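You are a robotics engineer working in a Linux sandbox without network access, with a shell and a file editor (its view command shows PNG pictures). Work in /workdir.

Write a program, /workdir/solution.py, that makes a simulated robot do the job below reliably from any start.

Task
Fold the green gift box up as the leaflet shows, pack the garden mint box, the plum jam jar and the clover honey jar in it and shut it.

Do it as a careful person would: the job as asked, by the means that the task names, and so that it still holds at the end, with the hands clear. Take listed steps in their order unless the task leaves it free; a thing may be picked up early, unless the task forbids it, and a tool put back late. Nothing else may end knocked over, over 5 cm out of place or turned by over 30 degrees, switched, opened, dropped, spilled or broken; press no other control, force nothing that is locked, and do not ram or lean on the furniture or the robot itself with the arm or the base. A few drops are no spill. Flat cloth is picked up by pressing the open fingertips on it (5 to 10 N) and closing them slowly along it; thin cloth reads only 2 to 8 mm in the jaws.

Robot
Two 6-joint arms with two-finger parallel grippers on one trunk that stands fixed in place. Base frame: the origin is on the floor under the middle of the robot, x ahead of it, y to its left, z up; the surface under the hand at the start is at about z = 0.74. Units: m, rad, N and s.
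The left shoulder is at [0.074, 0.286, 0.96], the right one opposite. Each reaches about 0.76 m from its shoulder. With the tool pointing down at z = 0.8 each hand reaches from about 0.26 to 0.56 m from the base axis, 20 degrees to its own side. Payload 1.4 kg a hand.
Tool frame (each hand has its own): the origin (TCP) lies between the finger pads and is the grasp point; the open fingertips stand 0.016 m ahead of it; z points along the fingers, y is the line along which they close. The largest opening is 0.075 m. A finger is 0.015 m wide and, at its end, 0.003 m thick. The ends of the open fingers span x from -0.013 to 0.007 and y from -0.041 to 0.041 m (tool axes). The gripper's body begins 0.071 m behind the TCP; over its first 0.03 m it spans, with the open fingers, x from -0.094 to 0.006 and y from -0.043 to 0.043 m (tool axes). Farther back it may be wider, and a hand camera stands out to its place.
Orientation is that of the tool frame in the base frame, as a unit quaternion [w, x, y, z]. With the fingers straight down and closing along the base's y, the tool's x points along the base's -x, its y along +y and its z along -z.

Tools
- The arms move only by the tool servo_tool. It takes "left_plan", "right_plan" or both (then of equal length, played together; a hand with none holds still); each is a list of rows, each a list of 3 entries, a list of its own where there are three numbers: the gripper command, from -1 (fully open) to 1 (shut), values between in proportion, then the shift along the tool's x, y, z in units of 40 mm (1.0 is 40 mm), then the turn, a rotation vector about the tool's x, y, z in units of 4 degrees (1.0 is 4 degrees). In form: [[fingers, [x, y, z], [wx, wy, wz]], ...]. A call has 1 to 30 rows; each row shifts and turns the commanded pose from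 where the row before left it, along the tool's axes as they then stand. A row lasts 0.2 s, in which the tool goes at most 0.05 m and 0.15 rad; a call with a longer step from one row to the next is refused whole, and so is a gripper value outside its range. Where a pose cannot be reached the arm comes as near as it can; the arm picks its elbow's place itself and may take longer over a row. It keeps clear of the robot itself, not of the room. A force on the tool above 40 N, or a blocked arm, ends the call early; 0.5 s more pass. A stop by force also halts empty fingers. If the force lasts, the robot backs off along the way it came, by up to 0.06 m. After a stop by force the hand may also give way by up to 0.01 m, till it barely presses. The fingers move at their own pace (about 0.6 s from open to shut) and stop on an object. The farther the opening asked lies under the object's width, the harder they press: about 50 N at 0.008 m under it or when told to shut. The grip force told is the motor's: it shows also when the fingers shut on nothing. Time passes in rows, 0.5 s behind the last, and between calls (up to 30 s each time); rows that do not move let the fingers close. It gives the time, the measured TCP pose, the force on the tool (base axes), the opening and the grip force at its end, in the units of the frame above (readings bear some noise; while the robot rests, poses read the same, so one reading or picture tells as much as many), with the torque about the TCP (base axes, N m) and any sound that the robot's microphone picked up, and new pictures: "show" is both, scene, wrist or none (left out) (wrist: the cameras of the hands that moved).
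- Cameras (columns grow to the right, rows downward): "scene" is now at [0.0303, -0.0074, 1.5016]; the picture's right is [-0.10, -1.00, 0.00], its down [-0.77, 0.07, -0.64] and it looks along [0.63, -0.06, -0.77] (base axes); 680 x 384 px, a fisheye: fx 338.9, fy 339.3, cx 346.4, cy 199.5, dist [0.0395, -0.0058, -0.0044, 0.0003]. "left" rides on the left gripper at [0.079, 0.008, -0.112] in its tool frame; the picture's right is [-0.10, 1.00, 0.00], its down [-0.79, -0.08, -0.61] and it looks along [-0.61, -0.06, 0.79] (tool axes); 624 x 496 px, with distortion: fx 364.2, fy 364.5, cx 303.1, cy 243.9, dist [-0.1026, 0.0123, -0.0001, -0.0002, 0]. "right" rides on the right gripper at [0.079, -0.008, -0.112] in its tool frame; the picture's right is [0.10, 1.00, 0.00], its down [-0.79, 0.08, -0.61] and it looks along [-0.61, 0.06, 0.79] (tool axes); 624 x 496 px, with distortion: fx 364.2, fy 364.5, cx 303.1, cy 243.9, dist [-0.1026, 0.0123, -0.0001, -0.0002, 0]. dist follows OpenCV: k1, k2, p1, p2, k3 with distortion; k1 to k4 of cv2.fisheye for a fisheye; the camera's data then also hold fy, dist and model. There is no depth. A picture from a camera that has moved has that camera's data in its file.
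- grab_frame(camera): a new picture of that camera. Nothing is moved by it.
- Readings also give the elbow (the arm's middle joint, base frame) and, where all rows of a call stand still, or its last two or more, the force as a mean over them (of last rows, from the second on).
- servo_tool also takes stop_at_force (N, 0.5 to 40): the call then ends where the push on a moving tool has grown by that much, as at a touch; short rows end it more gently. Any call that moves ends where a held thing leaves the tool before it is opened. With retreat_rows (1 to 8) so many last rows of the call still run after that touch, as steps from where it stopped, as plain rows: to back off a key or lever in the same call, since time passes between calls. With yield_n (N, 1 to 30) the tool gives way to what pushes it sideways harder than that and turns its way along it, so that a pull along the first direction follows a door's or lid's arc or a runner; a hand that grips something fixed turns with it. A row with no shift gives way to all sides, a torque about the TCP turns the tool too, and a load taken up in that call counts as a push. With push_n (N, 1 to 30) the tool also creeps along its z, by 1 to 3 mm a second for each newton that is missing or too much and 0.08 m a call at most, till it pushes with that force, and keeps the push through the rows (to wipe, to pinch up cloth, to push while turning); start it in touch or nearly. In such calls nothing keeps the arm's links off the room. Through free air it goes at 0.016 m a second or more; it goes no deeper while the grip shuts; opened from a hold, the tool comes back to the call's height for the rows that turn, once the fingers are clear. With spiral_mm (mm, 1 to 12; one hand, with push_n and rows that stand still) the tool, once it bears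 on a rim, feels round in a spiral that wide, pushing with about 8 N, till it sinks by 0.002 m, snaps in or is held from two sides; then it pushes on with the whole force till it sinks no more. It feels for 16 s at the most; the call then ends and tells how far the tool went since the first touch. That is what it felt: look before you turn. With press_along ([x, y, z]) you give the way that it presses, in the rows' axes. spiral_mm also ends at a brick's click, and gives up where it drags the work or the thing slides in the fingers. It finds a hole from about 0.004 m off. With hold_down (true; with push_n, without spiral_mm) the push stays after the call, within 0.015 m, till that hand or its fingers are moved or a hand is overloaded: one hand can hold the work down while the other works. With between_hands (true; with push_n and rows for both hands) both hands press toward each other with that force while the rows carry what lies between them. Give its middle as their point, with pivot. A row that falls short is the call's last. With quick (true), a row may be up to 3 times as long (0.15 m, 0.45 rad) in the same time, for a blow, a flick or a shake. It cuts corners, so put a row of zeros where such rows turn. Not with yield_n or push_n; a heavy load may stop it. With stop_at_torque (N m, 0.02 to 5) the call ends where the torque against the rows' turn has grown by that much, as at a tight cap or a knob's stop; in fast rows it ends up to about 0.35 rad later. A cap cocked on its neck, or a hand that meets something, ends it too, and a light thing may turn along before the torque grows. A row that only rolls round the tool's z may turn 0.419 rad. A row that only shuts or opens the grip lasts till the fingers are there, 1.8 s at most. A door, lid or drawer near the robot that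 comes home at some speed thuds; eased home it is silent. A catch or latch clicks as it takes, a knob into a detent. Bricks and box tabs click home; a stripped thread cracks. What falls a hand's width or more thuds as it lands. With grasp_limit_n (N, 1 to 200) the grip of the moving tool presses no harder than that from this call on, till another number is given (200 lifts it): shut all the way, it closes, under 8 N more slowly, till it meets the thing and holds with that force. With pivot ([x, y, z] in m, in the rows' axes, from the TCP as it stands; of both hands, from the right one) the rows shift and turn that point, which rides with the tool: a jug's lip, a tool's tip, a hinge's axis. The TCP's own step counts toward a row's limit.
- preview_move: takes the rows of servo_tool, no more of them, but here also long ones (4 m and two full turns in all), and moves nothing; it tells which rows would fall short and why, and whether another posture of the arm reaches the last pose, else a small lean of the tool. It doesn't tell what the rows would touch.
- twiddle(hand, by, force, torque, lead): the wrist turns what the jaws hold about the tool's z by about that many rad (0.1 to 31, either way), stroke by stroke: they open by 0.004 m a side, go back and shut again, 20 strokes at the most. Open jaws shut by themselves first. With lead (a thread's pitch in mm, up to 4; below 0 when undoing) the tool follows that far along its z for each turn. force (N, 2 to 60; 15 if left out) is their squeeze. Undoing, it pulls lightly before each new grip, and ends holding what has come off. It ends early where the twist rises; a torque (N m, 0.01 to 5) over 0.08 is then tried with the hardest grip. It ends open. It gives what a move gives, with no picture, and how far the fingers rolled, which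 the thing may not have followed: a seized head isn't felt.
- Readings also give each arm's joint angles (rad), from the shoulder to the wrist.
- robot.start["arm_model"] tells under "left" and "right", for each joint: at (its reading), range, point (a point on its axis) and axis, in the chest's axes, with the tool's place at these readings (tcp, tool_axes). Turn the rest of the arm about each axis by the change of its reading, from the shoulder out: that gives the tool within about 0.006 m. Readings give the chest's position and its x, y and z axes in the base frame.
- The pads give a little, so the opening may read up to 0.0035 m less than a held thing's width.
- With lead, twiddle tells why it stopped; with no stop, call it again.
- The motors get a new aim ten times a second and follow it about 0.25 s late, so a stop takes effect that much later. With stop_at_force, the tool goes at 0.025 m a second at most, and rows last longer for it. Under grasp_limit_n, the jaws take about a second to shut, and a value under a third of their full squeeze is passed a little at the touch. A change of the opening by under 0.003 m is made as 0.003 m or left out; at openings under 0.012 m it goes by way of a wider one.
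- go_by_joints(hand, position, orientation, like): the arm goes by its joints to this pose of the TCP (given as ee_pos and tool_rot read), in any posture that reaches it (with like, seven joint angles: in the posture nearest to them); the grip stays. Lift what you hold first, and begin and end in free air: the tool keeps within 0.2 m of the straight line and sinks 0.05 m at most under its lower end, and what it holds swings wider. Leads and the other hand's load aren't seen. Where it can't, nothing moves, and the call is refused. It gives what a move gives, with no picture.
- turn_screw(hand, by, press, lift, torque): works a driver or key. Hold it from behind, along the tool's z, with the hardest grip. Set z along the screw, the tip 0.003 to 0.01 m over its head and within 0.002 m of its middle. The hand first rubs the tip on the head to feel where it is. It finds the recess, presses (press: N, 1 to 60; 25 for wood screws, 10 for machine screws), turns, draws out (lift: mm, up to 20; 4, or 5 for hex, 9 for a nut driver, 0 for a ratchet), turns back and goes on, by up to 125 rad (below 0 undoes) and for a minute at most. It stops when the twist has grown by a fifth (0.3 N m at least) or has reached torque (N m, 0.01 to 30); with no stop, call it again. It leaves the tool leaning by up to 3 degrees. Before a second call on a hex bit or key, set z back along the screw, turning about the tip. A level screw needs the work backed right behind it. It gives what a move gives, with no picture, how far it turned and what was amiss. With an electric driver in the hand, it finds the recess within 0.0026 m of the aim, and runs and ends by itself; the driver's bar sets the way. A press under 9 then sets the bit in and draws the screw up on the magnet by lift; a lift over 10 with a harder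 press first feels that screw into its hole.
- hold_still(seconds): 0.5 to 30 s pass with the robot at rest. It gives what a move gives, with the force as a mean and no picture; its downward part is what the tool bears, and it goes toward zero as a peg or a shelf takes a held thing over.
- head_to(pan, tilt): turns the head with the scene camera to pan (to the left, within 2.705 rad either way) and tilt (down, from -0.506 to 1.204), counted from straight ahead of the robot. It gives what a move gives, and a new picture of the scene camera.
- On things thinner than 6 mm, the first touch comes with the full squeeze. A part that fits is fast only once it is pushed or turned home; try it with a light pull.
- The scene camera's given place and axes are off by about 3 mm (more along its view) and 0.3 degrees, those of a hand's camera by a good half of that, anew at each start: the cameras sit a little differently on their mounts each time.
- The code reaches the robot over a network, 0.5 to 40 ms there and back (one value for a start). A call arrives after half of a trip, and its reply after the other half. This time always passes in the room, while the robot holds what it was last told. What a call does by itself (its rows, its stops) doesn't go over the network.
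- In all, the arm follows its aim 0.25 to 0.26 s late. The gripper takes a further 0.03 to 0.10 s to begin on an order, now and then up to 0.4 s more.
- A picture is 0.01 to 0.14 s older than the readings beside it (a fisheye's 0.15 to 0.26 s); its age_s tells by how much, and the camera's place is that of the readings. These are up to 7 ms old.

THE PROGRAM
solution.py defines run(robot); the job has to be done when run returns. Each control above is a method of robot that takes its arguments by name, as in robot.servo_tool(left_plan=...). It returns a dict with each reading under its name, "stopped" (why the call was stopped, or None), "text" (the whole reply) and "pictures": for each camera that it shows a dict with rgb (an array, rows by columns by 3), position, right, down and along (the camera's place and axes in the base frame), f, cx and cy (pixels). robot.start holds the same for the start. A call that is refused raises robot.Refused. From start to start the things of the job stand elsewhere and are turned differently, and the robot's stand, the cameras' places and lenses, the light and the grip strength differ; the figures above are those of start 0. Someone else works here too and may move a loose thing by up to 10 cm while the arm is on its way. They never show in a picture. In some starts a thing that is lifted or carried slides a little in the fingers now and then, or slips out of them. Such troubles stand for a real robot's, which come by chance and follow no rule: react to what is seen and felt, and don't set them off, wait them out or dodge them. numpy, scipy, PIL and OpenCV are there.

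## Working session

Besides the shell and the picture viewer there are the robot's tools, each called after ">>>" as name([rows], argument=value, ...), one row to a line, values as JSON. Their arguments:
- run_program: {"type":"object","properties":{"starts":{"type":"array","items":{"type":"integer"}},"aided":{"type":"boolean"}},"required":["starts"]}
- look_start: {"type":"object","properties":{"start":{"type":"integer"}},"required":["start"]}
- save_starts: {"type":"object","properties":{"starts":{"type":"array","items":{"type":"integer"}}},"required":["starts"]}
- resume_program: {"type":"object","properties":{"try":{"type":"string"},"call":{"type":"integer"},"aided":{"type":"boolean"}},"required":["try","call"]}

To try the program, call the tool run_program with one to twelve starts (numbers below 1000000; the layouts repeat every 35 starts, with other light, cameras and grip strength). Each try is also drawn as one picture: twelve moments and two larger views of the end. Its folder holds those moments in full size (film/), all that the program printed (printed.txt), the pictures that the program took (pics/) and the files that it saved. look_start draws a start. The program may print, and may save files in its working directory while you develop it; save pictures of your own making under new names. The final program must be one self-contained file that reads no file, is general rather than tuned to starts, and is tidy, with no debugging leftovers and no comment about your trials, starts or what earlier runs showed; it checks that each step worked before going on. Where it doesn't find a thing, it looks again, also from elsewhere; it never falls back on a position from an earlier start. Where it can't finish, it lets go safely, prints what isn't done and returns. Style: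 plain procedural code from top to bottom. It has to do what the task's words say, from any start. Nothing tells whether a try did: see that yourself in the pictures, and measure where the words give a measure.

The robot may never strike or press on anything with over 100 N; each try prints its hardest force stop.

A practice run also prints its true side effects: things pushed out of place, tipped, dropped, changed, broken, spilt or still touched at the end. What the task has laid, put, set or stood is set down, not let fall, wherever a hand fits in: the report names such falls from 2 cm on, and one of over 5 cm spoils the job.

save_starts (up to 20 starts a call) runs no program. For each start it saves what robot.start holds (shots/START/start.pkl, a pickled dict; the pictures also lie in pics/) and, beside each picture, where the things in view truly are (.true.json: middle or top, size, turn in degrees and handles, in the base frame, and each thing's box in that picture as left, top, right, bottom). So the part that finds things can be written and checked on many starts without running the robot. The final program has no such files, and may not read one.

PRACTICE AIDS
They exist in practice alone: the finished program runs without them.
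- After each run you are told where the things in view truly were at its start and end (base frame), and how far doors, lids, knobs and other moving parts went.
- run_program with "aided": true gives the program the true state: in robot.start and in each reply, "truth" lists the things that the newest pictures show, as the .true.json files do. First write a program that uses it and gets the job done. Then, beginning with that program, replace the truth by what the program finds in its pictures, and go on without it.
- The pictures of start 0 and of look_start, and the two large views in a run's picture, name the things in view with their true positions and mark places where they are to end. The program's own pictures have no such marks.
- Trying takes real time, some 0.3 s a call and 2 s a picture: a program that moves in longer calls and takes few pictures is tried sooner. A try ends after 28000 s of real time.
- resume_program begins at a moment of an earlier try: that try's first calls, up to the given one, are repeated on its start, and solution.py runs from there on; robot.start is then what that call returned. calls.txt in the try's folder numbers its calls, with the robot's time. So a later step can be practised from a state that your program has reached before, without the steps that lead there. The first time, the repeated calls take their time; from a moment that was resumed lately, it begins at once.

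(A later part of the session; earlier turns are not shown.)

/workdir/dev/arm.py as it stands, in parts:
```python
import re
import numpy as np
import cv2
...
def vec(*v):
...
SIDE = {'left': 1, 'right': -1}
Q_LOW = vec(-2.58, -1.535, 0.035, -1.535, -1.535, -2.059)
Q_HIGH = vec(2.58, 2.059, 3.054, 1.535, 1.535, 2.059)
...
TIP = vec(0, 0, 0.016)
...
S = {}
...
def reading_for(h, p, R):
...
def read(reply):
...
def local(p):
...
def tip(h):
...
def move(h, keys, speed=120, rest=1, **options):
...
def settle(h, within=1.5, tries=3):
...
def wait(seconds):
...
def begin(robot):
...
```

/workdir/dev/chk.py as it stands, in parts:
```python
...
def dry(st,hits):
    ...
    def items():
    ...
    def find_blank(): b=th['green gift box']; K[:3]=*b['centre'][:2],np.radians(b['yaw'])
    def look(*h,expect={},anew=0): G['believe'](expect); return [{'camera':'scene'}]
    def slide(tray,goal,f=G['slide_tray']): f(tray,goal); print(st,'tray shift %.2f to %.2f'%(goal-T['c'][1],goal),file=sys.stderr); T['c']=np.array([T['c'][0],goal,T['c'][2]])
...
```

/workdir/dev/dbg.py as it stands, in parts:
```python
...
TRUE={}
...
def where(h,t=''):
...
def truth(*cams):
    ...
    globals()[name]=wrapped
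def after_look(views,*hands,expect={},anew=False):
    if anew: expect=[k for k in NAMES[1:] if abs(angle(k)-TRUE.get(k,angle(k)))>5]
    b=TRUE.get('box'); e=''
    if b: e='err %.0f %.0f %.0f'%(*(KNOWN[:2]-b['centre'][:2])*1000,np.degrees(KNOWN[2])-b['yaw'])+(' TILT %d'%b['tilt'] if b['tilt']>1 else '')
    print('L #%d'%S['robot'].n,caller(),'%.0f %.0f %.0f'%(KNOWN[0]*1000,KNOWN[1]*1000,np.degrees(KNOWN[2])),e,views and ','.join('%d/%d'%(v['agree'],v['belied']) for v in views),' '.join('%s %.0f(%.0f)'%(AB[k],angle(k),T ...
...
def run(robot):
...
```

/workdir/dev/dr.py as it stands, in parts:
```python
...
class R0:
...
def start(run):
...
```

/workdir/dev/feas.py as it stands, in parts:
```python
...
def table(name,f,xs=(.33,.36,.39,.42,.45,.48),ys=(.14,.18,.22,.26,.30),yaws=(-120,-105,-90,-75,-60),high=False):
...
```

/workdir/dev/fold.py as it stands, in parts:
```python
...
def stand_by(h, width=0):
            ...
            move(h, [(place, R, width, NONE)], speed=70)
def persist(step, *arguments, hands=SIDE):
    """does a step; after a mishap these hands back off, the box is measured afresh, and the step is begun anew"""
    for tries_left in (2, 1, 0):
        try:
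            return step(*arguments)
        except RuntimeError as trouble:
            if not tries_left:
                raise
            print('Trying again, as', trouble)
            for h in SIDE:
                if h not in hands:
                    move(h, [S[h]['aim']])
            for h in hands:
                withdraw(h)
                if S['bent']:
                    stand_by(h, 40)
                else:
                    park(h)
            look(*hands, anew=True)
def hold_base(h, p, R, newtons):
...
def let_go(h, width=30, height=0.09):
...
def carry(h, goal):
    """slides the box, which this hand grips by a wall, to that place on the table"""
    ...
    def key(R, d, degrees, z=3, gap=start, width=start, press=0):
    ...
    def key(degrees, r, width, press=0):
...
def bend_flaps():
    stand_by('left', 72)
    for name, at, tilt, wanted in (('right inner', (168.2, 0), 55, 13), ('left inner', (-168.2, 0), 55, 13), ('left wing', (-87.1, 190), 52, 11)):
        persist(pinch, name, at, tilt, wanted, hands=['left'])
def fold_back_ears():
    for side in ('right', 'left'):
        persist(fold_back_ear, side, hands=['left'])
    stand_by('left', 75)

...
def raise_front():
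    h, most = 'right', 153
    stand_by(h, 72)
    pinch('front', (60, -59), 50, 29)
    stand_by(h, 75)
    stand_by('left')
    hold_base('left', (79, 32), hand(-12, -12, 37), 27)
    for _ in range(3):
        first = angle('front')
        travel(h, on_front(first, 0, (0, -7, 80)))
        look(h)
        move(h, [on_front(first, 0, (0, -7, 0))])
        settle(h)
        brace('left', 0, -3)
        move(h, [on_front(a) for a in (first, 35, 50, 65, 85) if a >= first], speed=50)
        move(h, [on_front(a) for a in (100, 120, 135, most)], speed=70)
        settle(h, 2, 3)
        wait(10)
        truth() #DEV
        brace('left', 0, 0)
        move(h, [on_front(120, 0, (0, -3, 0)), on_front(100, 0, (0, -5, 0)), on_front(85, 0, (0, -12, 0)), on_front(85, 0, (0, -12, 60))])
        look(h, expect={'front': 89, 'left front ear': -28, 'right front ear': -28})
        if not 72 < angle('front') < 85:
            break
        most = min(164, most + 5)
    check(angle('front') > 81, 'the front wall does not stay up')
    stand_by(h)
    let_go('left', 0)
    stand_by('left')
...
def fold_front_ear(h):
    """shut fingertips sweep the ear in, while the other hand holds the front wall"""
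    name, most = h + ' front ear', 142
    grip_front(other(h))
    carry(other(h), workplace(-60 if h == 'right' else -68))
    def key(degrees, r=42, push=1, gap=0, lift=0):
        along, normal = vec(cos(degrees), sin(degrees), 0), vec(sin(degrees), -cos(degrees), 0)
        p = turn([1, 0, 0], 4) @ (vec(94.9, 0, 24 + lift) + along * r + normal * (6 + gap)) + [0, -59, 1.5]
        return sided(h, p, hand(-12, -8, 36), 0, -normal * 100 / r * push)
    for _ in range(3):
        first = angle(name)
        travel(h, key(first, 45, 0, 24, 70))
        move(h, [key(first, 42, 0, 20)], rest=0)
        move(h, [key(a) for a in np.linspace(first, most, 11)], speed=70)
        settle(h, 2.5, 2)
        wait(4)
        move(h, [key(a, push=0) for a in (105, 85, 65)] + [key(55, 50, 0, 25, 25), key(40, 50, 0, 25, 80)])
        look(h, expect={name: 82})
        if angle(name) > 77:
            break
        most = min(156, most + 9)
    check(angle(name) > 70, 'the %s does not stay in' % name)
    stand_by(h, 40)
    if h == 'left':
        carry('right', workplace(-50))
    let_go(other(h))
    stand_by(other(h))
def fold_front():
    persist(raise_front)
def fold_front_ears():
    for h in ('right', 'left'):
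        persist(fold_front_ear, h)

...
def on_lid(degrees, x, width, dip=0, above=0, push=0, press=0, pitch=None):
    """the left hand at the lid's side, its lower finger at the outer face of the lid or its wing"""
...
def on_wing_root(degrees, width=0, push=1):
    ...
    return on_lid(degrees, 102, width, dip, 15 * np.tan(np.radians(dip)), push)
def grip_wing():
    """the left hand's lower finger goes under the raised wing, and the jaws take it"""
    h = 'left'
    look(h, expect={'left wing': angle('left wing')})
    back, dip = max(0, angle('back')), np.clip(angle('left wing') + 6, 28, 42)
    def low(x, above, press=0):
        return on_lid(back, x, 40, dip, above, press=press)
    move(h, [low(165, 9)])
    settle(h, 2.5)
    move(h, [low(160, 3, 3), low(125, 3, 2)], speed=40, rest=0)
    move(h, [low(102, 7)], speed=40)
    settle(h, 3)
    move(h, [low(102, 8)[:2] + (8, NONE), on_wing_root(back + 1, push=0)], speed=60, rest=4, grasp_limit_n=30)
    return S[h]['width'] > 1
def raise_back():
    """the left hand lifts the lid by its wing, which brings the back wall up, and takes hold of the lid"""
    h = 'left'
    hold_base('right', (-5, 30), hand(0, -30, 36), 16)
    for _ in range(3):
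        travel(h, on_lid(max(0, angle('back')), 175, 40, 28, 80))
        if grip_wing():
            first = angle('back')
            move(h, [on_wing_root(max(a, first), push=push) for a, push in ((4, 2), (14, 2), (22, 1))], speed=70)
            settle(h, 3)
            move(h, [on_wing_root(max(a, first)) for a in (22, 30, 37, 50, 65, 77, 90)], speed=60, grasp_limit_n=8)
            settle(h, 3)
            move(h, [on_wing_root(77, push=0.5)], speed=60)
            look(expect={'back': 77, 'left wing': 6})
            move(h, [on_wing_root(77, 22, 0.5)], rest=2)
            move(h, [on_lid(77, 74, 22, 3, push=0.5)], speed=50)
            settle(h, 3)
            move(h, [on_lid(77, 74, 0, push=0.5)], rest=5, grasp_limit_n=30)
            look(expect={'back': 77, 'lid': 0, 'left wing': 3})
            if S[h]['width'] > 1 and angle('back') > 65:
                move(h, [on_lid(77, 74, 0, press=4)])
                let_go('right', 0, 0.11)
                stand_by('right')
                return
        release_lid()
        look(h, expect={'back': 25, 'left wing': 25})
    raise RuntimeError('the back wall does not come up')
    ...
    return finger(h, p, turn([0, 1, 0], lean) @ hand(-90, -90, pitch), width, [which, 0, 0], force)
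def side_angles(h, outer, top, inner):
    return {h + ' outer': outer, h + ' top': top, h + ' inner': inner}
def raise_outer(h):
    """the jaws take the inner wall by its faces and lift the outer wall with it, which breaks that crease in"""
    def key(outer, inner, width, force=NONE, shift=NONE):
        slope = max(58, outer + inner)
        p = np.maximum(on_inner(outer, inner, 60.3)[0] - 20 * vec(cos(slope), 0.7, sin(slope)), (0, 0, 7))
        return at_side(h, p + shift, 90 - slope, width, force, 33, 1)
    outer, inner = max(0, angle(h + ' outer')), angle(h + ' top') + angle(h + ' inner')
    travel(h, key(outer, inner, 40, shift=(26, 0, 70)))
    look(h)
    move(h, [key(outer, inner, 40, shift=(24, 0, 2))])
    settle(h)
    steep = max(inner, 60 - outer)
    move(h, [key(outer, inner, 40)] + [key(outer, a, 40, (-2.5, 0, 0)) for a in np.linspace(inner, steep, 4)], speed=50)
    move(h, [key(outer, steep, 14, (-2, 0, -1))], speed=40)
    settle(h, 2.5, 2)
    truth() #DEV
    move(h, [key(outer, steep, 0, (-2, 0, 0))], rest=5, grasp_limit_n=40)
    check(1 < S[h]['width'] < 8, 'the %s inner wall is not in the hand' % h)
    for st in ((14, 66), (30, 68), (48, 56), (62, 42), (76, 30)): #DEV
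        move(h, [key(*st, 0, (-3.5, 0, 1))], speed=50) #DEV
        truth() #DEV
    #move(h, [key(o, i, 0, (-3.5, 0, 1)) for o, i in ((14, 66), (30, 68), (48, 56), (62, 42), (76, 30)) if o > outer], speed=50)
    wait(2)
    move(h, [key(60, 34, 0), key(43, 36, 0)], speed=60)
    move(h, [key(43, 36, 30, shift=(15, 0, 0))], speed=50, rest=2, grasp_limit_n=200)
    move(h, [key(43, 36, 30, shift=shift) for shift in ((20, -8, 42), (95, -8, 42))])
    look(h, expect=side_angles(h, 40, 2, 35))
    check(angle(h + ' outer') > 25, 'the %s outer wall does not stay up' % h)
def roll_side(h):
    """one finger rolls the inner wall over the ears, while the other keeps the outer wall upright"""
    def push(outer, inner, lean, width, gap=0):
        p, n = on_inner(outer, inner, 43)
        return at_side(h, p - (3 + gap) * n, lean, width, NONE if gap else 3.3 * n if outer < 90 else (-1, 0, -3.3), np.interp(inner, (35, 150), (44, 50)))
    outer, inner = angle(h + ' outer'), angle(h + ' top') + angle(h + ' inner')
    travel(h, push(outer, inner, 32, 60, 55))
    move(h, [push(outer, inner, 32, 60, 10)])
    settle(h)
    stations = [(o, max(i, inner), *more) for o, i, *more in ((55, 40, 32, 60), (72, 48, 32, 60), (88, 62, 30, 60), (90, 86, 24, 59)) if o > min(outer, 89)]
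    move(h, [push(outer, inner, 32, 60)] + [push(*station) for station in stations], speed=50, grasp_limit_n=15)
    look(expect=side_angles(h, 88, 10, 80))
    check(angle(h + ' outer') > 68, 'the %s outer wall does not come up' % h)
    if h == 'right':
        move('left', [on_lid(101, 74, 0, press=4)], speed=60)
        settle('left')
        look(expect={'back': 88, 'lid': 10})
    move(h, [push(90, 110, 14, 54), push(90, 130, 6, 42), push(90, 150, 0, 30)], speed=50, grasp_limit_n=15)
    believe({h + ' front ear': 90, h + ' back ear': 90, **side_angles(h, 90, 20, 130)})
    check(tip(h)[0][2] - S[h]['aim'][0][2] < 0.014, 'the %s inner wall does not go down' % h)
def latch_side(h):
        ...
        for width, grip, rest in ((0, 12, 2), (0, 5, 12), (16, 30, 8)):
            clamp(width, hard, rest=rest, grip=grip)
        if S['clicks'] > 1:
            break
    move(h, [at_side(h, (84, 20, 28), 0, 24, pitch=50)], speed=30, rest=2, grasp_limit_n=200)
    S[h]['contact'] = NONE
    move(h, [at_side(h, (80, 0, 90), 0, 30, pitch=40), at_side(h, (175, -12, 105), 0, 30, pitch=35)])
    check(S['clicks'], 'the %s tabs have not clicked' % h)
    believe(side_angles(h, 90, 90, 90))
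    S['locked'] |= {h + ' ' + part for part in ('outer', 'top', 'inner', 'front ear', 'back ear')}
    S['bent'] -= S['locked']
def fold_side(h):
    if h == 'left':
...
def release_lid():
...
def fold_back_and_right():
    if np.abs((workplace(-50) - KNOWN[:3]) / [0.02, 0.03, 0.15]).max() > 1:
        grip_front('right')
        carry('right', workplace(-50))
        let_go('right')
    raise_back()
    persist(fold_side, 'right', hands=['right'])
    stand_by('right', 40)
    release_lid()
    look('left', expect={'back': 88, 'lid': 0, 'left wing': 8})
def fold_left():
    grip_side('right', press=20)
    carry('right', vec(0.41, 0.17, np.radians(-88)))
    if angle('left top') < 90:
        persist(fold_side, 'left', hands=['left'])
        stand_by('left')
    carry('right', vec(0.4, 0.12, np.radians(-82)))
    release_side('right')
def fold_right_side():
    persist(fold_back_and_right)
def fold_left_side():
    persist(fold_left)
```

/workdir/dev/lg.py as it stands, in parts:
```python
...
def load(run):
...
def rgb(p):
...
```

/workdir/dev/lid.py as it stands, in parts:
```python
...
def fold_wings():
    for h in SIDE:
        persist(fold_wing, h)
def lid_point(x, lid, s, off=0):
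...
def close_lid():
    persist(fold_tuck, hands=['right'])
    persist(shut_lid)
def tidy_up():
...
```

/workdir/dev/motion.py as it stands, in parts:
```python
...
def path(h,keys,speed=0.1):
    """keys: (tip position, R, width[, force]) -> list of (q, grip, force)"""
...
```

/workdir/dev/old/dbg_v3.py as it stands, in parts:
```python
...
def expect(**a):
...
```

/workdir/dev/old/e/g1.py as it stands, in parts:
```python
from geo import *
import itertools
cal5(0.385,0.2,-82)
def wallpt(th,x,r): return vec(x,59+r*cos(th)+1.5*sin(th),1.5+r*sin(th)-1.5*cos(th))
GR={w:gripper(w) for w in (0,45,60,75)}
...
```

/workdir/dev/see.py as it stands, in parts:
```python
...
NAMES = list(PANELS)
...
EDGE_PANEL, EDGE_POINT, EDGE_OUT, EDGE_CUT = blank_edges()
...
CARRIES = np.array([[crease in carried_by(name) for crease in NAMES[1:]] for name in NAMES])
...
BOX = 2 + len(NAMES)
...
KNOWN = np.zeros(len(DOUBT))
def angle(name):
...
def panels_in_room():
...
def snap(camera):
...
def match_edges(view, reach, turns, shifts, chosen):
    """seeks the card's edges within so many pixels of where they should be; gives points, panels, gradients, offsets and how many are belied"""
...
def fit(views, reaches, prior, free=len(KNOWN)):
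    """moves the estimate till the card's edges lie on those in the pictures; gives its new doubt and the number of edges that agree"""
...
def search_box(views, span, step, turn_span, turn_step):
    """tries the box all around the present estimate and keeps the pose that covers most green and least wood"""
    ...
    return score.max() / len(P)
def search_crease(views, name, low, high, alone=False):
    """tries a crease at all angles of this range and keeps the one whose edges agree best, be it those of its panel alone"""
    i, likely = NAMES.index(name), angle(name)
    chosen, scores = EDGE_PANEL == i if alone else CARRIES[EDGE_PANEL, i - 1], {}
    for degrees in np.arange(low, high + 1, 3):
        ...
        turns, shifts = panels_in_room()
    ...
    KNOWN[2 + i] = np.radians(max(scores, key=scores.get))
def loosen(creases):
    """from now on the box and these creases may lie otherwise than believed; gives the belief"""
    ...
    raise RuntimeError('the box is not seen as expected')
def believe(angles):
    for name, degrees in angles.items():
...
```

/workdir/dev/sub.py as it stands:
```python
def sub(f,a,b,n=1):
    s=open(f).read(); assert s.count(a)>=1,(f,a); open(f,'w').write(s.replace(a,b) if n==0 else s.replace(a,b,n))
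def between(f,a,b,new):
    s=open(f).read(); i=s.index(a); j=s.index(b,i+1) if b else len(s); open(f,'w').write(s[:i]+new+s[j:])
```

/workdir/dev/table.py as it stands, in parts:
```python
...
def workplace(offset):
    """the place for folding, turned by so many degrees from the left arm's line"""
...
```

```bash
cd /workdir/dev && ./lk 080_start5 0 400 | cut -c1-150 | sed 's/ rbe=8[0-9]//; s/ lbe=8[0-9]//'
```

```text
L #6 pinch:14 364 156 -82 err -3 4 0 187/6,96/0 F -0(0) | ri=27 li=21 lw=19
L #26 pinch:14 357 155 -80 err -4 4 -0 181/1,109/1 F 19(20) | F=20 ri=27 li=21 lw=19
L #46 pinch:14 350 154 -79 err -3 4 0 162/6,113/0 F 35(35) | F=35 ri=27 li=21 lw=19
L #52 hold_base:3 350 152 -78 err -3 2 1 227/0,154/9 | F=35 ri=27 li=21 lw=19
L #62 raise_front:10 350 155 -79 err -3 5 0 142/4,64/0 | F=35 ri=27 li=21 lw=19
 T #77 raise_front:18 ([0.36, 0.148, 0.741], -75.0, 0) F=157 rfe=-66 ri=27 lfe=-66 li=21 lw=19
L #82 raise_front:21 359 153 -75 err -1 5 0 186/3,84/0 F 93(93) lfe -35(-36) rfe -33(-36) | F=93 rfe=-36 ri=27 lfe=-36 li=21 lw=19
L #91 grip_front:4 359 151 -75 err -1 3 -0 299/1,116/5 | F=93 rfe=-36 ri=27 lfe=-36 li=21 lw=19
L #100 carry:3 366 152 -75 err -1 3 -0 243/0 | F=85 rfe=-36 ri=27 lfe=-36 li=21 lw=19
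L #106 carry:3 357 170 -84 err -2 3 0 217/2 | F=85 rfe=-36 ri=27 lfe=-36 li=21 lw=19
L #117 fold_front_ear:17 357 171 -84 err -3 5 0 217/1,178/5 rfe 82(82) | F=85 rfe=82 ri=27 lfe=-36 li=21 lw=19
L #127 grip_front:4 357 171 -84 err -3 5 0 192/3,114/5 | F=85 rfe=82 ri=27 lfe=-36 li=21 lw=19
L #135 carry:3 360 170 -83 err -2 3 1 193/11 | F=85 rfe=82 ri=27 lfe=-36 li=21 lw=19
L #139 carry:3 360 167 -91 err -1 3 1 214/12 | F=86 rfe=82 ri=27 lfe=-36 li=21 lw=19
L #151 fold_front_ear:17 360 167 -91 err -2 3 1 215/13,147/22 lfe 85(82) | F=86 rfe=82 ri=27 lfe=82 li=21 lw=19
L #153 carry:3 360 168 -92 err -2 4 0 224/11 | F=86 rfe=82 ri=27 lfe=82 li=21 lw=19
L #157 carry:3 358 170 -73 err -1 5 -0 222/1 | F=86 rfe=82 ri=27 lfe=82 li=21 lw=19
L #164 hold_base:3 358 169 -73 err -1 4 -0 237/1,98/0 | F=86 rfe=82 ri=27 lfe=82 li=21 lw=19
L #173 grip_wing:3 360 170 -73 err -0 4 -0 269/1,64/0 lw 19(19) | F=86 rfe=82 ri=27 lfe=82 li=21 lw=19
L #191 raise_back:13 364 170 -75 err -0 4 1 233/0 B 77(74) lw 3(10) | F=86 rfe=82 B=74 ri=27 lfe=82 li=21 lw=10 lid=5
L #198 raise_back:18 372 167 -83 err -1 4 1 236/1 B 84(82) lid -3(-2) lw 2(8) | F=86 rfe=82 B=82 ri=27 lfe=82 li=21 lw=8
L #205 raise_outer:8 358 161 -89 err -0 4 0 274/0,46/17 | F=86 rfe=82 B=70 ri=27 lfe=82 li=21 lw=5 lid=7
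 T #222 raise_outer:15 ([0.355, 0.158, 0.742], -90.0, 0) F=86 rfe=82 ro=8 rt=7 B=70 ri=43 lfe=82 li=21 lw=6 lid=7
 T #227 raise_outer:20 ([0.356, 0.158, 0.742], -89.0, 0) F=86 rfe=82 ro=27 rt=8 B=70 ri=44 lfe=82 li=21 lw=5 lid=7
 T #230 raise_outer:20 ([0.356, 0.158, 0.742], -89.0, 0) F=86 rfe=82 ro=44 rt=8 B=70 ri=44 lfe=82 li=21 lw=5 lid=7
 T #233 raise_outer:20 ([0.355, 0.159, 0.742], -89.0, 0) F=85 rfe=85 ro=62 rt=5 B=70 ri=35 lfe=82 li=21 lw=5 lid=7
 T #236 raise_outer:20 ([0.354, 0.159, 0.742], -89.0, 0) F=85 rfe=87 ro=74 rt=2 B=70 ri=26 lfe=82 li=21 lw=5 lid=7
 T #239 raise_outer:20 ([0.353, 0.159, 0.742], -90.0, 0) F=85 rfe=89 ro=85 B=70 ri=19 lfe=82 li=21 lw=6 lid=7
L #248 raise_outer:26 350 159 -88 err -0 4 -0 256/3,42/9 ro 43(44) rt 13(1) ri 16(28) | F=85 rfe=89 ro=44 B=68 ri=28 lfe=82 li=21 lw=4 l
L #261 roll_side:11 349 160 -88 err -1 4 1 202/0 ro 89(44) rt -2(1) ri 79(70) | F=84 rfe=90 ro=44 B=68 rbe=92 ri=70 lfe=82 li=21 lw=5 lid=8
Trying again, as a place is out of the left arm's reach
L #276 persist:18 346 163 -90 err -1 6 -0 259/55,61/44 lid 46(7) lo -6(0) lw -21(6) rfe 28(90) rbe 84(92) rw -25(0) | F=84 rfe=90 ro=50 B=67 rbe=92 ri
L #289 roll_side:11 347 163 -89 err 0 6 1 188/34 ro 116(90) rt 10(11) ri 81(78) | F=84 rfe=90 ro=90 rt=11 B=67 rbe=91 ri=78 lfe=82 li=21 lw=6 l
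Trying again, as a place is out of the left arm's reach
L #304 persist:18 347 163 -89 err 2 5 1 None lid 46(7) lo -5(0) lw -21(7) rfe 28(90) rbe 84(91) ro 116(51) ri 81(43) rw -24(0) | F=84 rfe=90 ro=51 B=6
Trying again, as the box is not seen as expected
L #316 persist:18 347 163 -89 err 60 30 -15 None lid 46(1) lo -5(0) lw -21(15) rfe 28(82) ro 116(50) ri 81(43) rw -24(0) | F=84 rfe=82 ro=50 B=67 rbe=
```

```bash
cd /workdir/dev && ./lk 080_start5 173 262 '^   m' | cut -c1-120; python3 dr.py 080_start5 191 198 205 261
```

```text
 m #174 grip_wing:7 l [-156.4 179.1 23.6] err [1 -8 -4] F [-0 0 0] w 40.0 0.0
 m #177 grip_wing:8 settled l [-158.8 190.7 28.5] err [-1 4 1] F [1 -3 1] w 40.0 0.0
 m #178 grip_wing:9 l [-129.1 191.4 22.4] err [-11 5 1] F [-3 2 -1] w 39.8 0.2
 m #179 grip_wing:10 l [-91.9 182.3 23.9] err [3 -4 -2] F [-1 3 -3] w 40.0 0.2
 m #181 grip_wing:11 settled l [-95 184.4 24.1] err [-0 -2 -2] F [1 -3 2] w 40.0 0.1
 m #182 grip_wing:12 l [-104.5 187 14.5] err [-0 1 2] F [1 -2 2] w 2.2 49.4
 m #183 raise_back:8 l [-104.6 177.5 50.9] err [-1 3 -6] F [2 4 -4] w 2.4 33.5
 m #185 raise_back:9 settled l [-104.7 175.4 56.7] err [-1 1 -0] F [3 1 -5] w 2.2 33.2
 m #186 raise_back:10 l [-108.6 59.3 124.8] err [-9 2 -4] F [-6 3 1] w 2.8 7.9
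 m #189 raise_back:11 settled l [-104 60.1 125.5] err [-5 2 -4] F [-7 -1 1] w 3.0 8.7
 m #190 raise_back:12 l [-102.7 88.2 122.6] err [-3 2 -3] F [-3 -1 -0] w 2.8 7.7
 m #192 raise_back:14 l [-100.3 75.9 124.7] err [-2 -1 -3] F [-2 -2 -0] w 21.8 0.3
 m #193 raise_back:15 l [-83.1 87.6 124] err [-12 9 -4] F [-6 -0 -0] w 22.0 2.0
 m #196 raise_back:16 settled l [-67.2 78.2 127.1] err [4 -0 -1] F [-0 -2 0] w 21.8 0.6
 m #197 raise_back:17 l [-68.9 92.3 124.7] err [2 5 -1] F [2 -1 0] w 2.4 28.5
 m #199 raise_back:20 l [-83.5 88.9 120.5] err [-12 1 -5] F [-4 -1 3] w 2.4 29.6
 m #200 let_go:2 r [-5.2 26.9 8] err [10 13 5] F [5 -1 7] w 0.0 40.9
 m #201 let_go:5 r [3.7 8.1 116.3] err [-4 2 3] F [-3 2 1] w 0.0 41.3
 m #207 raise_outer:9 r [226.6 8.4 17.3] err [4 -3 -6] F [1 0 1] w 40.0 0.0
 m #213 raise_outer:10 settled r [224.3 9.1 20.4] err [1 -3 -2] F [-0 1 -2] w 40.0 0.0
 m #215 raise_outer:12 r [170.5 11.6 51.7] err [-3 -0 -1] F [2 1 -2] w 40.0 0.4
 m #217 raise_outer:13 r [184.2 6.3 42.2] err [-0 -6 -4] F [-0 -0 1] w 13.6 0.0
 m #221 raise_outer:14 settled r [183.9 9.8 45] err [-1 -2 -1] F [-0 0 -2] w 13.6 0.3
 m #224 raise_outer:16 r [186.5 8.7 42.5] err [-4 -3 0] F [-1 -0 1] w 2.4 33.3
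 m #226 raise_outer:19 r [165.8 11 67.4] err [-7 -1 2] F [5 -2 0] w 2.2 33.3
 m #229 raise_outer:19 r [142.8 11.4 86.3] err [-8 -1 3] F [5 -1 -0] w 2.2 32.9
 m #232 raise_outer:19 r [122.1 9.9 98.7] err [-11 -2 0] F [4 -1 -1] w 2.2 32.8
 m #235 raise_outer:19 r [108.2 9.4 105.1] err [-11 -3 -2] F [4 -1 -2] w 2.2 32.9
 m #238 raise_outer:19 r [93.7 8.5 107.9] err [-10 -3 -4] F [5 -2 -2] w 2.2 32.6
 m #242 raise_outer:23 r [158 9.5 87.1] err [-0 -2 -6] F [-3 1 -1] w 2.2 32.9
 m #244 raise_outer:24 r [158.8 12 92.4] err [1 0 -4] F [-2 1 -1] w 30.4 0.1
 m #246 raise_outer:25 r [238.4 3.6 135.1] err [0 -0 -3] F [-2 2 -2] w 30.4 0.1
 m #252 roll_side:7 r [200.7 30.3 76.2] err [-3 5 2] F [-0 1 -1] w 60.2 0.0
 m #258 roll_side:8 settled r [204.9 21.8 71.5] err [1 -3 -3] F [-0 0 2] w 60.2 0.1
 m #260 roll_side:10 r [74.9 22.7 66.2] err [-5 -2 -3] F [2 -1 2] w 60.4 0.0
 m #262 persist:11 l [-84.5 95.8 119] err [1 -8 -7] F [-1 2 6] w 2.4 28.6Traceback (most recent call last):
  File "/workdir/dev/dr.py", line 30, in <module>
    if '_' in a: log=start(a); continue
                     ~~~~~^^^
  File "/workdir/dev/dr.py", line 9, in start
    log=load(run); st=dict(log[0][3]); st['pictures']={c:rgb(p) for c,p in st['pictures'].items()}; begin(R0(st)); return log
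                                                                                                    ~~~~~^^^^^^^^
  File "<string>", line 267, in begin
KeyError: 'left'
```

View /workdir/dev/t.jpg

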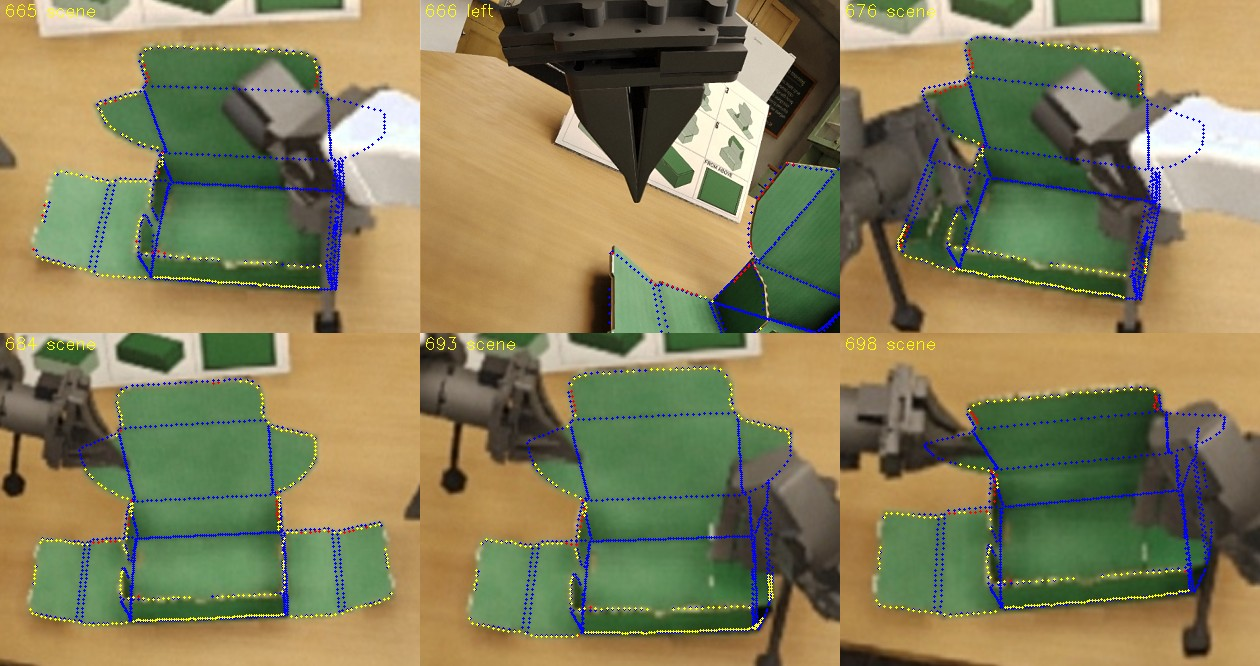

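```bash
cd /workdir/dev && cat > /tmp/e.py <<'EOF'
import sys; sys.path.insert(0,'/workdir/dev')
from sub import *
f='/workdir/dev/see.py'
between(f,"def search_crease(","def loosen(",'''def search_creases(views, ranges):
    """tries a crease, or one and the next, at all angles of their ranges and keeps those at which the edges agree best"""
    chosen, likely, scores = CARRIES[EDGE_PANEL, NAMES.index(next(iter(ranges))) - 1], vec(*map(angle, ranges)), {}
    for angles in itertools.product(*ranges.values()):
        believe(dict(zip(ranges, angles)))
        turns, shifts = panels_in_room()
        scores[angles] = -0.03 * np.abs(angles - likely).sum()
        for view in views:
            offset, belied = match_edges(view, 4, turns, shifts, chosen)[3:]
            scores[angles] += np.exp(-(offset / 2.5) ** 2).sum() - 0.5 * belied
    believe(dict(zip(ranges, max(scores, key=scores.get))))
''')
between(f,"def look(","def believe(",'''def look(*hands, expect={}, anew=()):
    """finds the box; measures the creases in expect near the angles given there, and each group of creases in anew at any angle"""
    views = [snap(camera) for camera in ('scene', *hands)]
    searches = [{name: np.arange(min(angle(name), likely) - 12, max(angle(name), likely) + 25, 3)} for name, likely in expect.items()]
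    searches += [{name: range(-45 if 'front ear' in name else -3, 112, 1 + 2 * len(group)) for name in group} for group in anew if group[0] not in S['locked']]
    sought = set().union(*searches)
    believe(expect)
    belief = KNOWN.copy()
    for area in ((0.02, 0.005, 9, 3), (0.13, 0.013, 48, 6)):
        KNOWN[:] = belief
        loosen({name: 20 if name in sought else 2 for name in S['bent'] | sought})
        search_box(views, *area)
        prior = np.r_[KNOWN[:3], belief[3:]]
        for _ in range(2 if anew else 1):
            fit(views, (12, 8, 5, 3), prior, BOX)
            for ranges in searches:
                search_creases(views, ranges)
            prior[3:BOX] = np.where(np.isin(NAMES[1:], list(sought)), KNOWN[3:BOX], prior[3:BOX])
        agree = fit(views, (4, 3, 2, 2), prior, BOX)[1]
        if agree > 40 + 2 * views[0]['belied'] + sum(view['belied'] for view in views[1:]):
            S['bent'] |= {name for name in sought if name in expect or abs(angle(name)) > 6}
            return views
    KNOWN[:] = belief
    raise RuntimeError('the box is not seen as expected')
''')
sub('/workdir/dev/arm.py',"import re\n","import itertools\nimport re\n")
f='/workdir/dev/fold.py'
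sub(f,"def persist(step, *arguments, hands=SIDE):","def persist(step, *arguments, hands=SIDE, creases=()):")
sub(f,"the box is measured afresh, and","the box and these creases are measured afresh, and")
sub(f,"look(*hands, anew=True)","look(*hands, anew=creases)")
sub(f,"wanted, hands=['left'])","wanted, hands=['left'], creases=[[name]])")
sub(f,"persist(fold_back_ear, side, hands=['left'])","persist(fold_back_ear, side, hands=['left'], creases=[[side + ' back ear']])")
sub(f,"persist(raise_front)","persist(raise_front, creases=[['front'], ['left front ear'], ['right front ear']])")
sub(f,"persist(fold_front_ear, h)","persist(fold_front_ear, h, creases=[['front'], [h + ' front ear']])")
sub(f,"persist(fold_side, 'right', hands=['right'])","persist(fold_side, 'right', hands=['right'], creases=[['right outer', 'right inner']])")
sub(f,"persist(fold_side, 'left', hands=['left'])","persist(fold_side, 'left', hands=['left'], creases=[['left outer', 'left inner']])")
sub(f,"persist(fold_back_and_right)","persist(fold_back_and_right, creases=[['back'], ['left wing'], ['right outer', 'right inner']])")
sub(f,"persist(fold_left)","persist(fold_left, creases=[['left outer', 'left inner']])")
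sub(f,"h, most = 'right', 153","h, most = 'right', 148")
sub(f,"most = min(164, most + 5)","most = min(160, most + 5)")
between(f,"def side_angles(","def raise_outer(","")
sub(f,"angle(h + ' top') + angle(h + ' inner')","angle(h + ' inner')",0)
sub(f,"side_angles(h, 40, 2, 35)","{h + ' outer': 44, h + ' inner': 30}")
sub(f,"side_angles(h, 88, 10, 80)","{h + ' outer': 84, h + ' inner': 84}")
sub(f,"**side_angles(h, 90, 20, 130)}","h + ' outer': 90, h + ' inner': 150}")
sub(f,"""    believe(side_angles(h, 90, 90, 90))
    S['locked'] |= {h + ' ' + part for part in ('outer', 'top', 'inner', 'front ear', 'back ear')}
""","""    S['locked'] |= {h + ' ' + part for part in ('outer', 'top', 'inner', 'front ear', 'back ear')}
    believe(dict.fromkeys(S['locked'], 90))
""")
sub(f,"if angle('left top') < 90:","if 'left top' not in S['locked']:")
between(f,"            move(h, [on_wing_root(77, push=0.5)], speed=60)","        release_lid()\n        look(h, expect={'back': 25","""            move(h, [on_wing_root(a, push=0) for a in (77, 65, 55)], speed=60)
            look(expect={'back': 55, 'left wing': 6})
            move(h, [on_wing_root(55, 22, 0)], rest=2)
            move(h, [on_lid(55, 73, 22, 6)], speed=50)
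            settle(h, 3)
            move(h, [on_lid(55, 73, 0, 2)], rest=5, grasp_limit_n=30)
            move(h, [on_lid(a, 73, 0, push=0.5) for a in (65, 77)], speed=60)
            look(expect={'back': 72, 'lid': 5, 'left wing': 3})
            if S[h]['width'] > 1 and angle('back') > 62:
                let_go('right', 0, 0.11)
                stand_by('right')
                hold_lid(77)
                carry(h, workplace(-48))
                return
""")
sub(f,"def grip_wing():",'''def hold_lid(degrees):
    """the left hand, which has the lid by its side, tips it up to that angle and bears down on it"""
    move('left', [on_lid(degrees, 2.6 - local(tip('left')[0])[0], 0, press=4)], speed=60)
    settle('left', 2.5)
def grip_wing():''')
sub(f,"""        move('left', [on_lid(101, 74, 0, press=4)], speed=60)
        settle('left')
""","        hold_lid(101)\n")
between(f,"    for st in ((14, 66)","    #move(h, [key(o","")
sub(f,"    #move(h, [key(o","    move(h, [key(o")
sub(f,"    wait(2)\n    move(h, [key(60","    wait(2)\n    truth() #DEV\n    move(h, [key(60")
f='/workdir/dev/lid.py'
sub(f,"persist(fold_wing, h)","persist(fold_wing, h, creases=[[h + ' wing']])")
sub(f,"persist(fold_tuck, hands=['right'])","persist(fold_tuck, hands=['right'], creases=[['lid', 'tuck']])")
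sub(f,"persist(shut_lid)","persist(shut_lid, creases=[['lid', 'tuck']])")
f='/workdir/dev/dbg.py'
sub(f,"anew=False):\n    if anew: expect=[k for k in NAMES[1:] if abs(angle(k)-TRUE.get(k,angle(k)))>5]","anew=()):\n    if anew: expect=[k for g in anew for k in g]")
EOF
python3 /tmp/e.py; cat dr.py | head -12; cat t10.py; ./mk left;  python3 chk.py 30 5 f 2>&1 | tail -40 | cut -c1-230
```

```text
# dr.py RUN n1 n2 ... : pictures of these calls with the model as it stood after the look
import sys,pickle
exec(''.join(open('/workdir/dev/'+f).read() for f in ('arm.py','vis.py','see.py','table.py')))
from lg import load,rgb
np.set_printoptions(suppress=True,linewidth=200,precision=3)
class R0:
    def __init__(s,st): s.start=st
def start(run):
    log=load(run); st=dict(log[0][3]); st['pictures']={c:rgb(p) for c,p in st['pictures'].items()}; begin(R0(st)); return log
def draw(view,reach=3,size=620):
    im=view['rgb'][:,:,::-1].copy(); turns,shifts=panels_in_room(); C,A,_=camera_pose(view)
    W=np.einsum('nij,nj->ni',turns[EDGE_PANEL],EDGE_POINT/1000)+shifts[EDGE_PANEL]; U=project(view,(W-C)@A)
# t10.py RUN n... : the wide look on logged pictures (n = last picture call of the look)
import sys,time
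args=sys.argv[1:]; __name__='m'; exec(open('dr.py').read())
TN={'front wall':'front','back wall':'back','lid':'lid','tuck flap':'tuck'}
for _s in SIDE: TN.update({_s+' front ear':_s+' front ear',_s+' back ear':_s+' back ear',_s+' outer wall':_s+' outer',_s+' wall top':_s+' top',_s+' inner wall':_s+' inner',_s+' lid wing':_s+' wing'})
for a in args:
    if '_' in a: log=start(a); run=a; continue
    n=int(a); m=n
    while log[m][2].get('camera')!='scene': m-=1
    T={}
    for e in log[:n+1]:
        if e[3]['pictures']:
          for t in e[3].get('truth',[]):
            k=t['name'].replace('green gift box','').strip()
            if k in TN: T[TN[k]]=t['now']
            elif not k: box=t
    KNOWN[:]=log[m][3]['known']; pics={e[2]['camera']:rgb(e[3]['pictures'][e[2]['camera']]) for e in log[m:n+1]}
    snap=lambda c:as_view(c,pics[c])
    S['locked']={h+' '+p for h in SIDE if angle(h+' top')>80 for p in('outer','top','inner','front ear','back ear')}; S['bent']={k for k in NAMES[1:] if abs(angle(k))>3}-S['locked']
    t0=time.time()
    try: v=look(*list(pics)[1:],anew=True); r=','.join('%d/%d'%(x['agree'],x['belied']) for x in v)
    except RuntimeError: r='FAIL'
    print(run[4:],n,'%.0fs'%(time.time()-t0),r,((KNOWN[:2]-box['centre'][:2])*1000).round(),round(np.degrees(KNOWN[2])-box['yaw']),' '.join('%s %.0f(%.0f)'%(k,angle(k),T[k]) for k in T if abs(angle(k)-T[k])>5))
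30 tray shift -0.10 to -0.24
5 tray shift -0.05 to -0.28
30 sim time, calls [543. 275.]
5 sim time, calls [538. 275.]
fold_back_ear:14<fold_back_ears:2 l.plate/table 8@30, l.plate/base 7@30
raise_front:15<fold_front:1 hands 18@30
brace:3<raise_front:19 hands 18@30
grip_wing:12<raise_back:6 l.plate/table 3@30
raise_back:17<fold_back_and_right:5 l.q4 0@5
hold_lid:2<raise_back:23 l.plate/left wing 9@30
roll_side:10<fold_side:5 r.plate/right inner 3@5, l.plate/left inner 3@5
hold_lid:2<roll_side:14 l.plate/left wing 9@5
roll_side:16<fold_side:5 r.plate/right inner 1@30, l.plate/left inner 1@5
release_lid:1<fold_back_and_right:8 l.plate/left wing 10@5
raise_back:18<fold_back_and_right:5 l.plate/left wing 10@5
```

```bash
cd /workdir/dev && cat > /tmp/a.py <<'EOF'
import sys; sys.path.insert(0,'/workdir/dev')
import geo
exec(''.join(open('/workdir/dev/'+f).read() for f in ('arm.py','vis.py','see.py','table.py','fold.py')))
S.update(left={},right={})
def m(key):
    p,R,w,_=key; q,mm=reading_for('left',p-R@TIP,R); d=np.minimum(q-Q_LOW,Q_HIGH-q); return '%3.0f(q%d)'%(np.degrees(mm),d.argmin()+1)
for X in (0.355,0.375,0.395):
  S['x']=X
  for off in (-42,-48,-54,-60):
    KNOWN[:3]=workplace(off)
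    print(X,off,'root55',m(on_wing_root(55)),'lid55',*[m(on_lid(55,73,0,2,pitch=p)) for p in (8,14,20,26)],'62',m(on_lid(62,73,0,2)),'77',m(on_lid(77,73,0)),'101',m(on_lid(101,73,0)),'root90',m(on_wing_root(90)),'low',m(on_lid(0,165,40,28,9)),m(on_wing_root(1)),m(on_wing_root(22)),m(on_wing_root(37)))
EOF
python3 /tmp/a.py
```

```text
0.355 -42 root55  16(q5) lid55   7(q5)  12(q5)  17(q5)  15(q4) 62  15(q5) 77  19(q5) 101  21(q5) root90  20(q5) low  26(q5)  29(q5)  24(q5)  16(q5)
0.355 -48 root55  17(q5) lid55   1(q4)   4(q4)   5(q4)   3(q4) 62  14(q4) 77  20(q5) 101  20(q5) root90  20(q5) low  25(q5)  28(q5)  21(q5)  15(q5)
0.355 -54 root55  18(q4) lid55 -16(q4) -10(q4)  -9(q4)  -9(q4) 62   1(q4) 77  15(q6) 101   9(q6) root90  14(q6) low  25(q5)  26(q5)  19(q5)  15(q5)
0.355 -60 root55   4(q4) lid55 -32(q4) -26(q4) -23(q4) -24(q4) 62 -12(q4) 77   6(q4) 101  -4(q6) root90   4(q6) low  24(q5)  25(q5)  17(q5)  15(q5)
0.375 -42 root55  16(q5) lid55   6(q5)  11(q5)  17(q5)  17(q4) 62  15(q5) 77  19(q5) 101  22(q5) root90  21(q5) low  27(q5)  30(q5)  26(q5)  16(q5)
0.375 -48 root55  16(q5) lid55   7(q4)   8(q4)   6(q4)   3(q4) 62  16(q5) 77  20(q5) 101  20(q5) root90  20(q5) low  26(q5)  29(q5)  23(q5)  15(q5)
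0.375 -54 root55  17(q5) lid55 -15(q4) -10(q4) -10(q4) -11(q4) 62   2(q4) 77  19(q4) 101  16(q6) root90  20(q6) low  25(q5)  27(q5)  20(q5)  15(q5)
0.375 -60 root55   5(q4) lid55 -36(q4) -31(q4) -34(q4) -32(q4) 62 -14(q4) 77   6(q4) 101   2(q6) root90   9(q6) low  24(q5)  26(q5)  18(q5)  15(q5)
0.395 -42 root55  16(q5) lid55   6(q5)  11(q5)  16(q5)  18(q4) 62  14(q5) 77  19(q5) 101  24(q5) root90  22(q5) low  28(q5)  32(q5)  28(q5)  17(q5)
0.395 -48 root55  16(q5) lid55   7(q5)  11(q4)   7(q4)   3(q4) 62  15(q5) 77  20(q5) 101  21(q5) root90  20(q5) low  26(q5)  30(q5)  24(q5)  16(q5)
0.395 -54 root55  17(q5) lid55 -13(q4) -10(q4) -12(q4) -15(q4) 62   3(q4) 77  20(q5) 101  20(q5) root90  20(q5) low  25(q5)  28(q5)  22(q5)  15(q5)
0.395 -60 root55   6(q4) lid55 -42(q4) -35(q4) -32(q4) -30(q4) 62 -16(q4) 77   7(q4) 101   8(q6) root90  14(q6) low  25(q5)  26(q5)  19(q5)  15(q5)
```

```bash
cd /workdir/dev && cat > /tmp/e.py <<'EOF'
import sys; sys.path.insert(0,'/workdir/dev')
from sub import *
f='/workdir/dev/fold.py'
between(f,"            move(h, [on_wing_root(a, push=0) for a in (77, 65, 55)]","            look(expect={'back': 72","""            move(h, [on_wing_root(a, push=0) for a in (77, 56)], speed=60)
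            look(expect={'back': 54, 'left wing': 8})
            move(h, [on_wing_root(56, 22, 0)], rest=2)
            move(h, [on_lid(56, 73, 22, 11)], speed=50)
            settle(h, 3)
            move(h, [on_lid(a, 73, 22, dip, push=0.5) for a, dip in ((66, 6), (77, 2))], speed=60)
            move(h, [on_lid(77, 73, 0, push=0.5)], rest=5, grasp_limit_n=30)
""")
sub(f,"workplace(-50)","workplace(-46)",0); sub(f,"workplace(-48)","workplace(-46)",0)
sub('/workdir/dev/table.py',"workplace(-50)","workplace(-46)",0)
sub('/workdir/dev/dr.py',"log=load(run); st=dict(log[0][3]); st['pictures']={c:rgb(p) for c,p in st['pictures'].items()}; begin(R0(st)); return log","log=load(run); begin(R0(pickle.load(open('/workdir/shots/%d/start.pkl'%(int(run.split('start')[1])%35),'rb')))) if len(log[0][3]['pictures'])<3 else begin(R0(dict(log[0][3],pictures={c:rgb(p) for c,p in log[0][3]['pictures'].items()}))); return log")
sub('/workdir/dev/t10.py',"    if '_' in a:","    if not a[0].isdigit(): groups=[[k.replace('-',' ') for k in g.split('+')] for g in a.split(',')]; continue\n    if '_' in a:")
sub('/workdir/dev/t10.py',"anew=True","anew=groups")
sub('/workdir/dev/t10.py',"    t0=time","    believe({h+' top':0 for h in SIDE if angle(h+' top')<80}); S['bent']-={'left top','right top'}\n    t0=time")
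EOF
python3 /tmp/e.py; ./mk left;  python3 chk.py 30 5 f 2>&1 | tail -40 | cut -c1-230; python3 t10.py 080_start5 right-outer+right-inner 276 078_start17 left-outer+left-inner 695 078_start24 back,left-wing,right-outer+right-inner 724 078_start15 front,left-front-ear,right-front-ear 490
```

```text
30 tray shift -0.10 to -0.24
5 tray shift -0.05 to -0.28
30 sim time, calls [543. 275.]
5 sim time, calls [539. 275.]
fold_back_ear:14<fold_back_ears:2 l.plate/table 8@30, l.plate/base 7@30
raise_front:15<fold_front:1 hands 18@30
brace:3<raise_front:19 hands 18@30
stand_by:1<fold_front_ear:26 r.far 29@30
grip_wing:12<raise_back:6 l.plate/table 3@5
stand_by:1<raise_back:22 r.far 29@30
hold_lid:2<raise_back:23 l.plate/left wing 9@5
roll_side:10<fold_side:5 r.plate/right inner 3@5, l.plate/left inner 0@30
hold_lid:2<roll_side:14 l.plate/left wing 9@5
roll_side:16<fold_side:5 r.plate/right inner 1@30, l.plate/left inner 1@5
stand_by:1<fold_back_and_right:7 r.far 29@30
release_lid:1<fold_back_and_right:8 l.plate/left wing 10@5
start5 276 2s 274/1,66/4 [-1.  5.] 0 right front ear 77(90) left inner 15(21) right back ear 85(92) left wing -1(6)
start17 695 2s 166/18,90/11 [3. 0.] 2 left front ear 90(62) left back ear 89(104) left wing 3(10)
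start24 724 8s FAIL [ 33. 131.] -38 back 82(44) right inner 70(80) left outer -0(15) lid 21(1) left inner 20(25)
start15 490 1s 130/3,69/4 [-3.  0.] 0 right front ear 1(-7) front 72(79) left front ear 0(-7)
```

```bash
cd /workdir/dev; ./mk tidy ears 078 >/dev/null
```

```text
(no output)
```

>>> resume_program(try="078_start5", call=323, aided=true)

```text
start 5: the program ran to its end; ended at 1474 s after 961 calls; force stops 0; side effects: gift box right side is still touched; gift box right inner is still touched; picture: runs/081_start5/film.png
truly, at the start (base frame, m): green gift box middle [0.359, 0.138, 0.741], turned -82.0 degrees; garden mint box middle [0.359, -0.195, 0.758], turned 62.0 degrees; green gift box inside top [0.363, 0.138, 0.743], turned -82.0 degrees; plum jam jar middle [0.505, -0.274, 0.764], turned 62.0 degrees; clover honey jar middle [0.432, -0.234, 0.764], turned 62.0 degrees; green gift box front wall middle [0.27, 0.125, 0.741], turned to 0.0 degrees (shut 90.0, open 0.0); green gift box right front ear middle [0.288, 0.005, 0.741], turned to -0.0 degrees (shut 90.0, open 0.0); green gift box right outer wall middle [0.378, 0.009, 0.741], turned to -0.0 degrees (shut 90.0, open 0.0); green gift box right wall top middle [0.383, -0.026, 0.741], turned to 0.0 degrees (shut 90.0, open 0.0); green gift box back wall middle [0.449, 0.151, 0.741], turned to -0.0 degrees (shut 90.0, open 0.0); preserves tray middle [0.43, -0.233, 0.745], turned 62.0 degrees; green gift box right back ear middle [0.465, 0.03, 0.741], turned to 0.0 degrees (shut 90.0, open 0.0); green gift box right inner wall middle [0.388, -0.06, 0.741], turned to 0.0 degrees (shut 90.0, open 0.0); green gift box left front ear middle [0.253, 0.245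, 0.741], turned to -0.0 degrees (shut 90.0, open 0.0); green gift box left outer wall middle [0.34, 0.266, 0.741], turned to -0.0 degrees (shut 90.0, open 0.0); green gift box left back ear middle [0.43, 0.27, 0.741], turned to 0.0 degrees (shut 90.0, open 0.0)
truly, at the end (base frame, m): green gift box middle [0.411, 0.165, 0.741], turned -89.0 degrees; garden mint box middle [0.417, 0.124, 0.756], turned 2.0 degrees; green gift box inside top [0.415, 0.165, 0.743], turned -89.0 degrees; plum jam jar middle [0.446, 0.183, 0.762], turned 58.0 degrees; clover honey jar middle [0.393, 0.206, 0.762], turned 56.0 degrees; green gift box right inner wall middle [0.413, 0.073, 0.774], turned to 90.6 degrees (shut 90.0, open 0.0); green gift box right outer wall middle [0.413, 0.067, 0.773], turned to 89.6 degrees (shut 90.0, open 0.0); green gift box right wall top middle [0.413, 0.07, 0.805], turned to 89.8 degrees (shut 90.0, open 0.0); green gift box right front ear middle [0.38, 0.07, 0.772], turned to 89.5 degrees (shut 90.0, open 0.0); green gift box right back ear middle [0.446, 0.071, 0.772], turned to 89.5 degrees (shut 90.0, open 0.0); green gift box left lid wing middle [0.453, 0.266, 0.864], turned to 55.2 degrees (shut 90.0, open 0.0); green gift box right lid wing middle [0.477, 0.056, 0.863], turned to -1.2 degrees (shut 90.0, open 0.0); green gift box front wall middle [0.352, 0.164, 0.773], turned to 89.5 degrees (shut 90.0, open 0.0); green gift box left wall top middle [0.409, 0.261, 0.805], turned to 88.6 degrees (shut 90.0, open 0.0); green gift box back wall middle [0.47, 0.166, 0.773], turned to 89.6 degrees (shut 90.0, open 0.0); green gift box left outer wall middle [0.409, 0.264, 0.773], turned to 89.6 degrees (shut 90.0, open 0.0)
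truly, parts that move: green gift box front wall turns from 90 (shut) to 0 (open) degrees: 0 at the start, 0 to 145.9 on the way, 89.5 at the end; green gift box right front ear turns from 90 (shut) to 0 (open) degrees: -0 at the start, -26 to 151.4 on the way, 89.5 at the end; green gift box right outer wall turns from 90 (shut) to 0 (open) degrees: -0 at the start, -0 to 90.4 on the way, 89.6 at the end; green gift box right wall top turns from 90 (shut) to 0 (open) degrees: 0 at the start, -0.4 to 94.2 on the way, 89.8 at the end; green gift box back wall turns from 90 (shut) to 0 (open) degrees: -0 at the start, -0.2 to 91.2 on the way, 89.6 at the end; green gift box right back ear turns from 90 (shut) to 0 (open) degrees: 0 at the start, 0 to 91.6 on the way, 89.5 at the end; green gift box right inner wall turns from 90 (shut) to 0 (open) degrees: 0 at the start, 0 to 133.8 on the way, 90.6 at the end; green gift box left front ear turns from 90 (shut) to 0 (open) degrees: -0 at the start, -26 to 154.8 on the way, 89.5 at the end
RuntimeError: the left wing does not stay in
```

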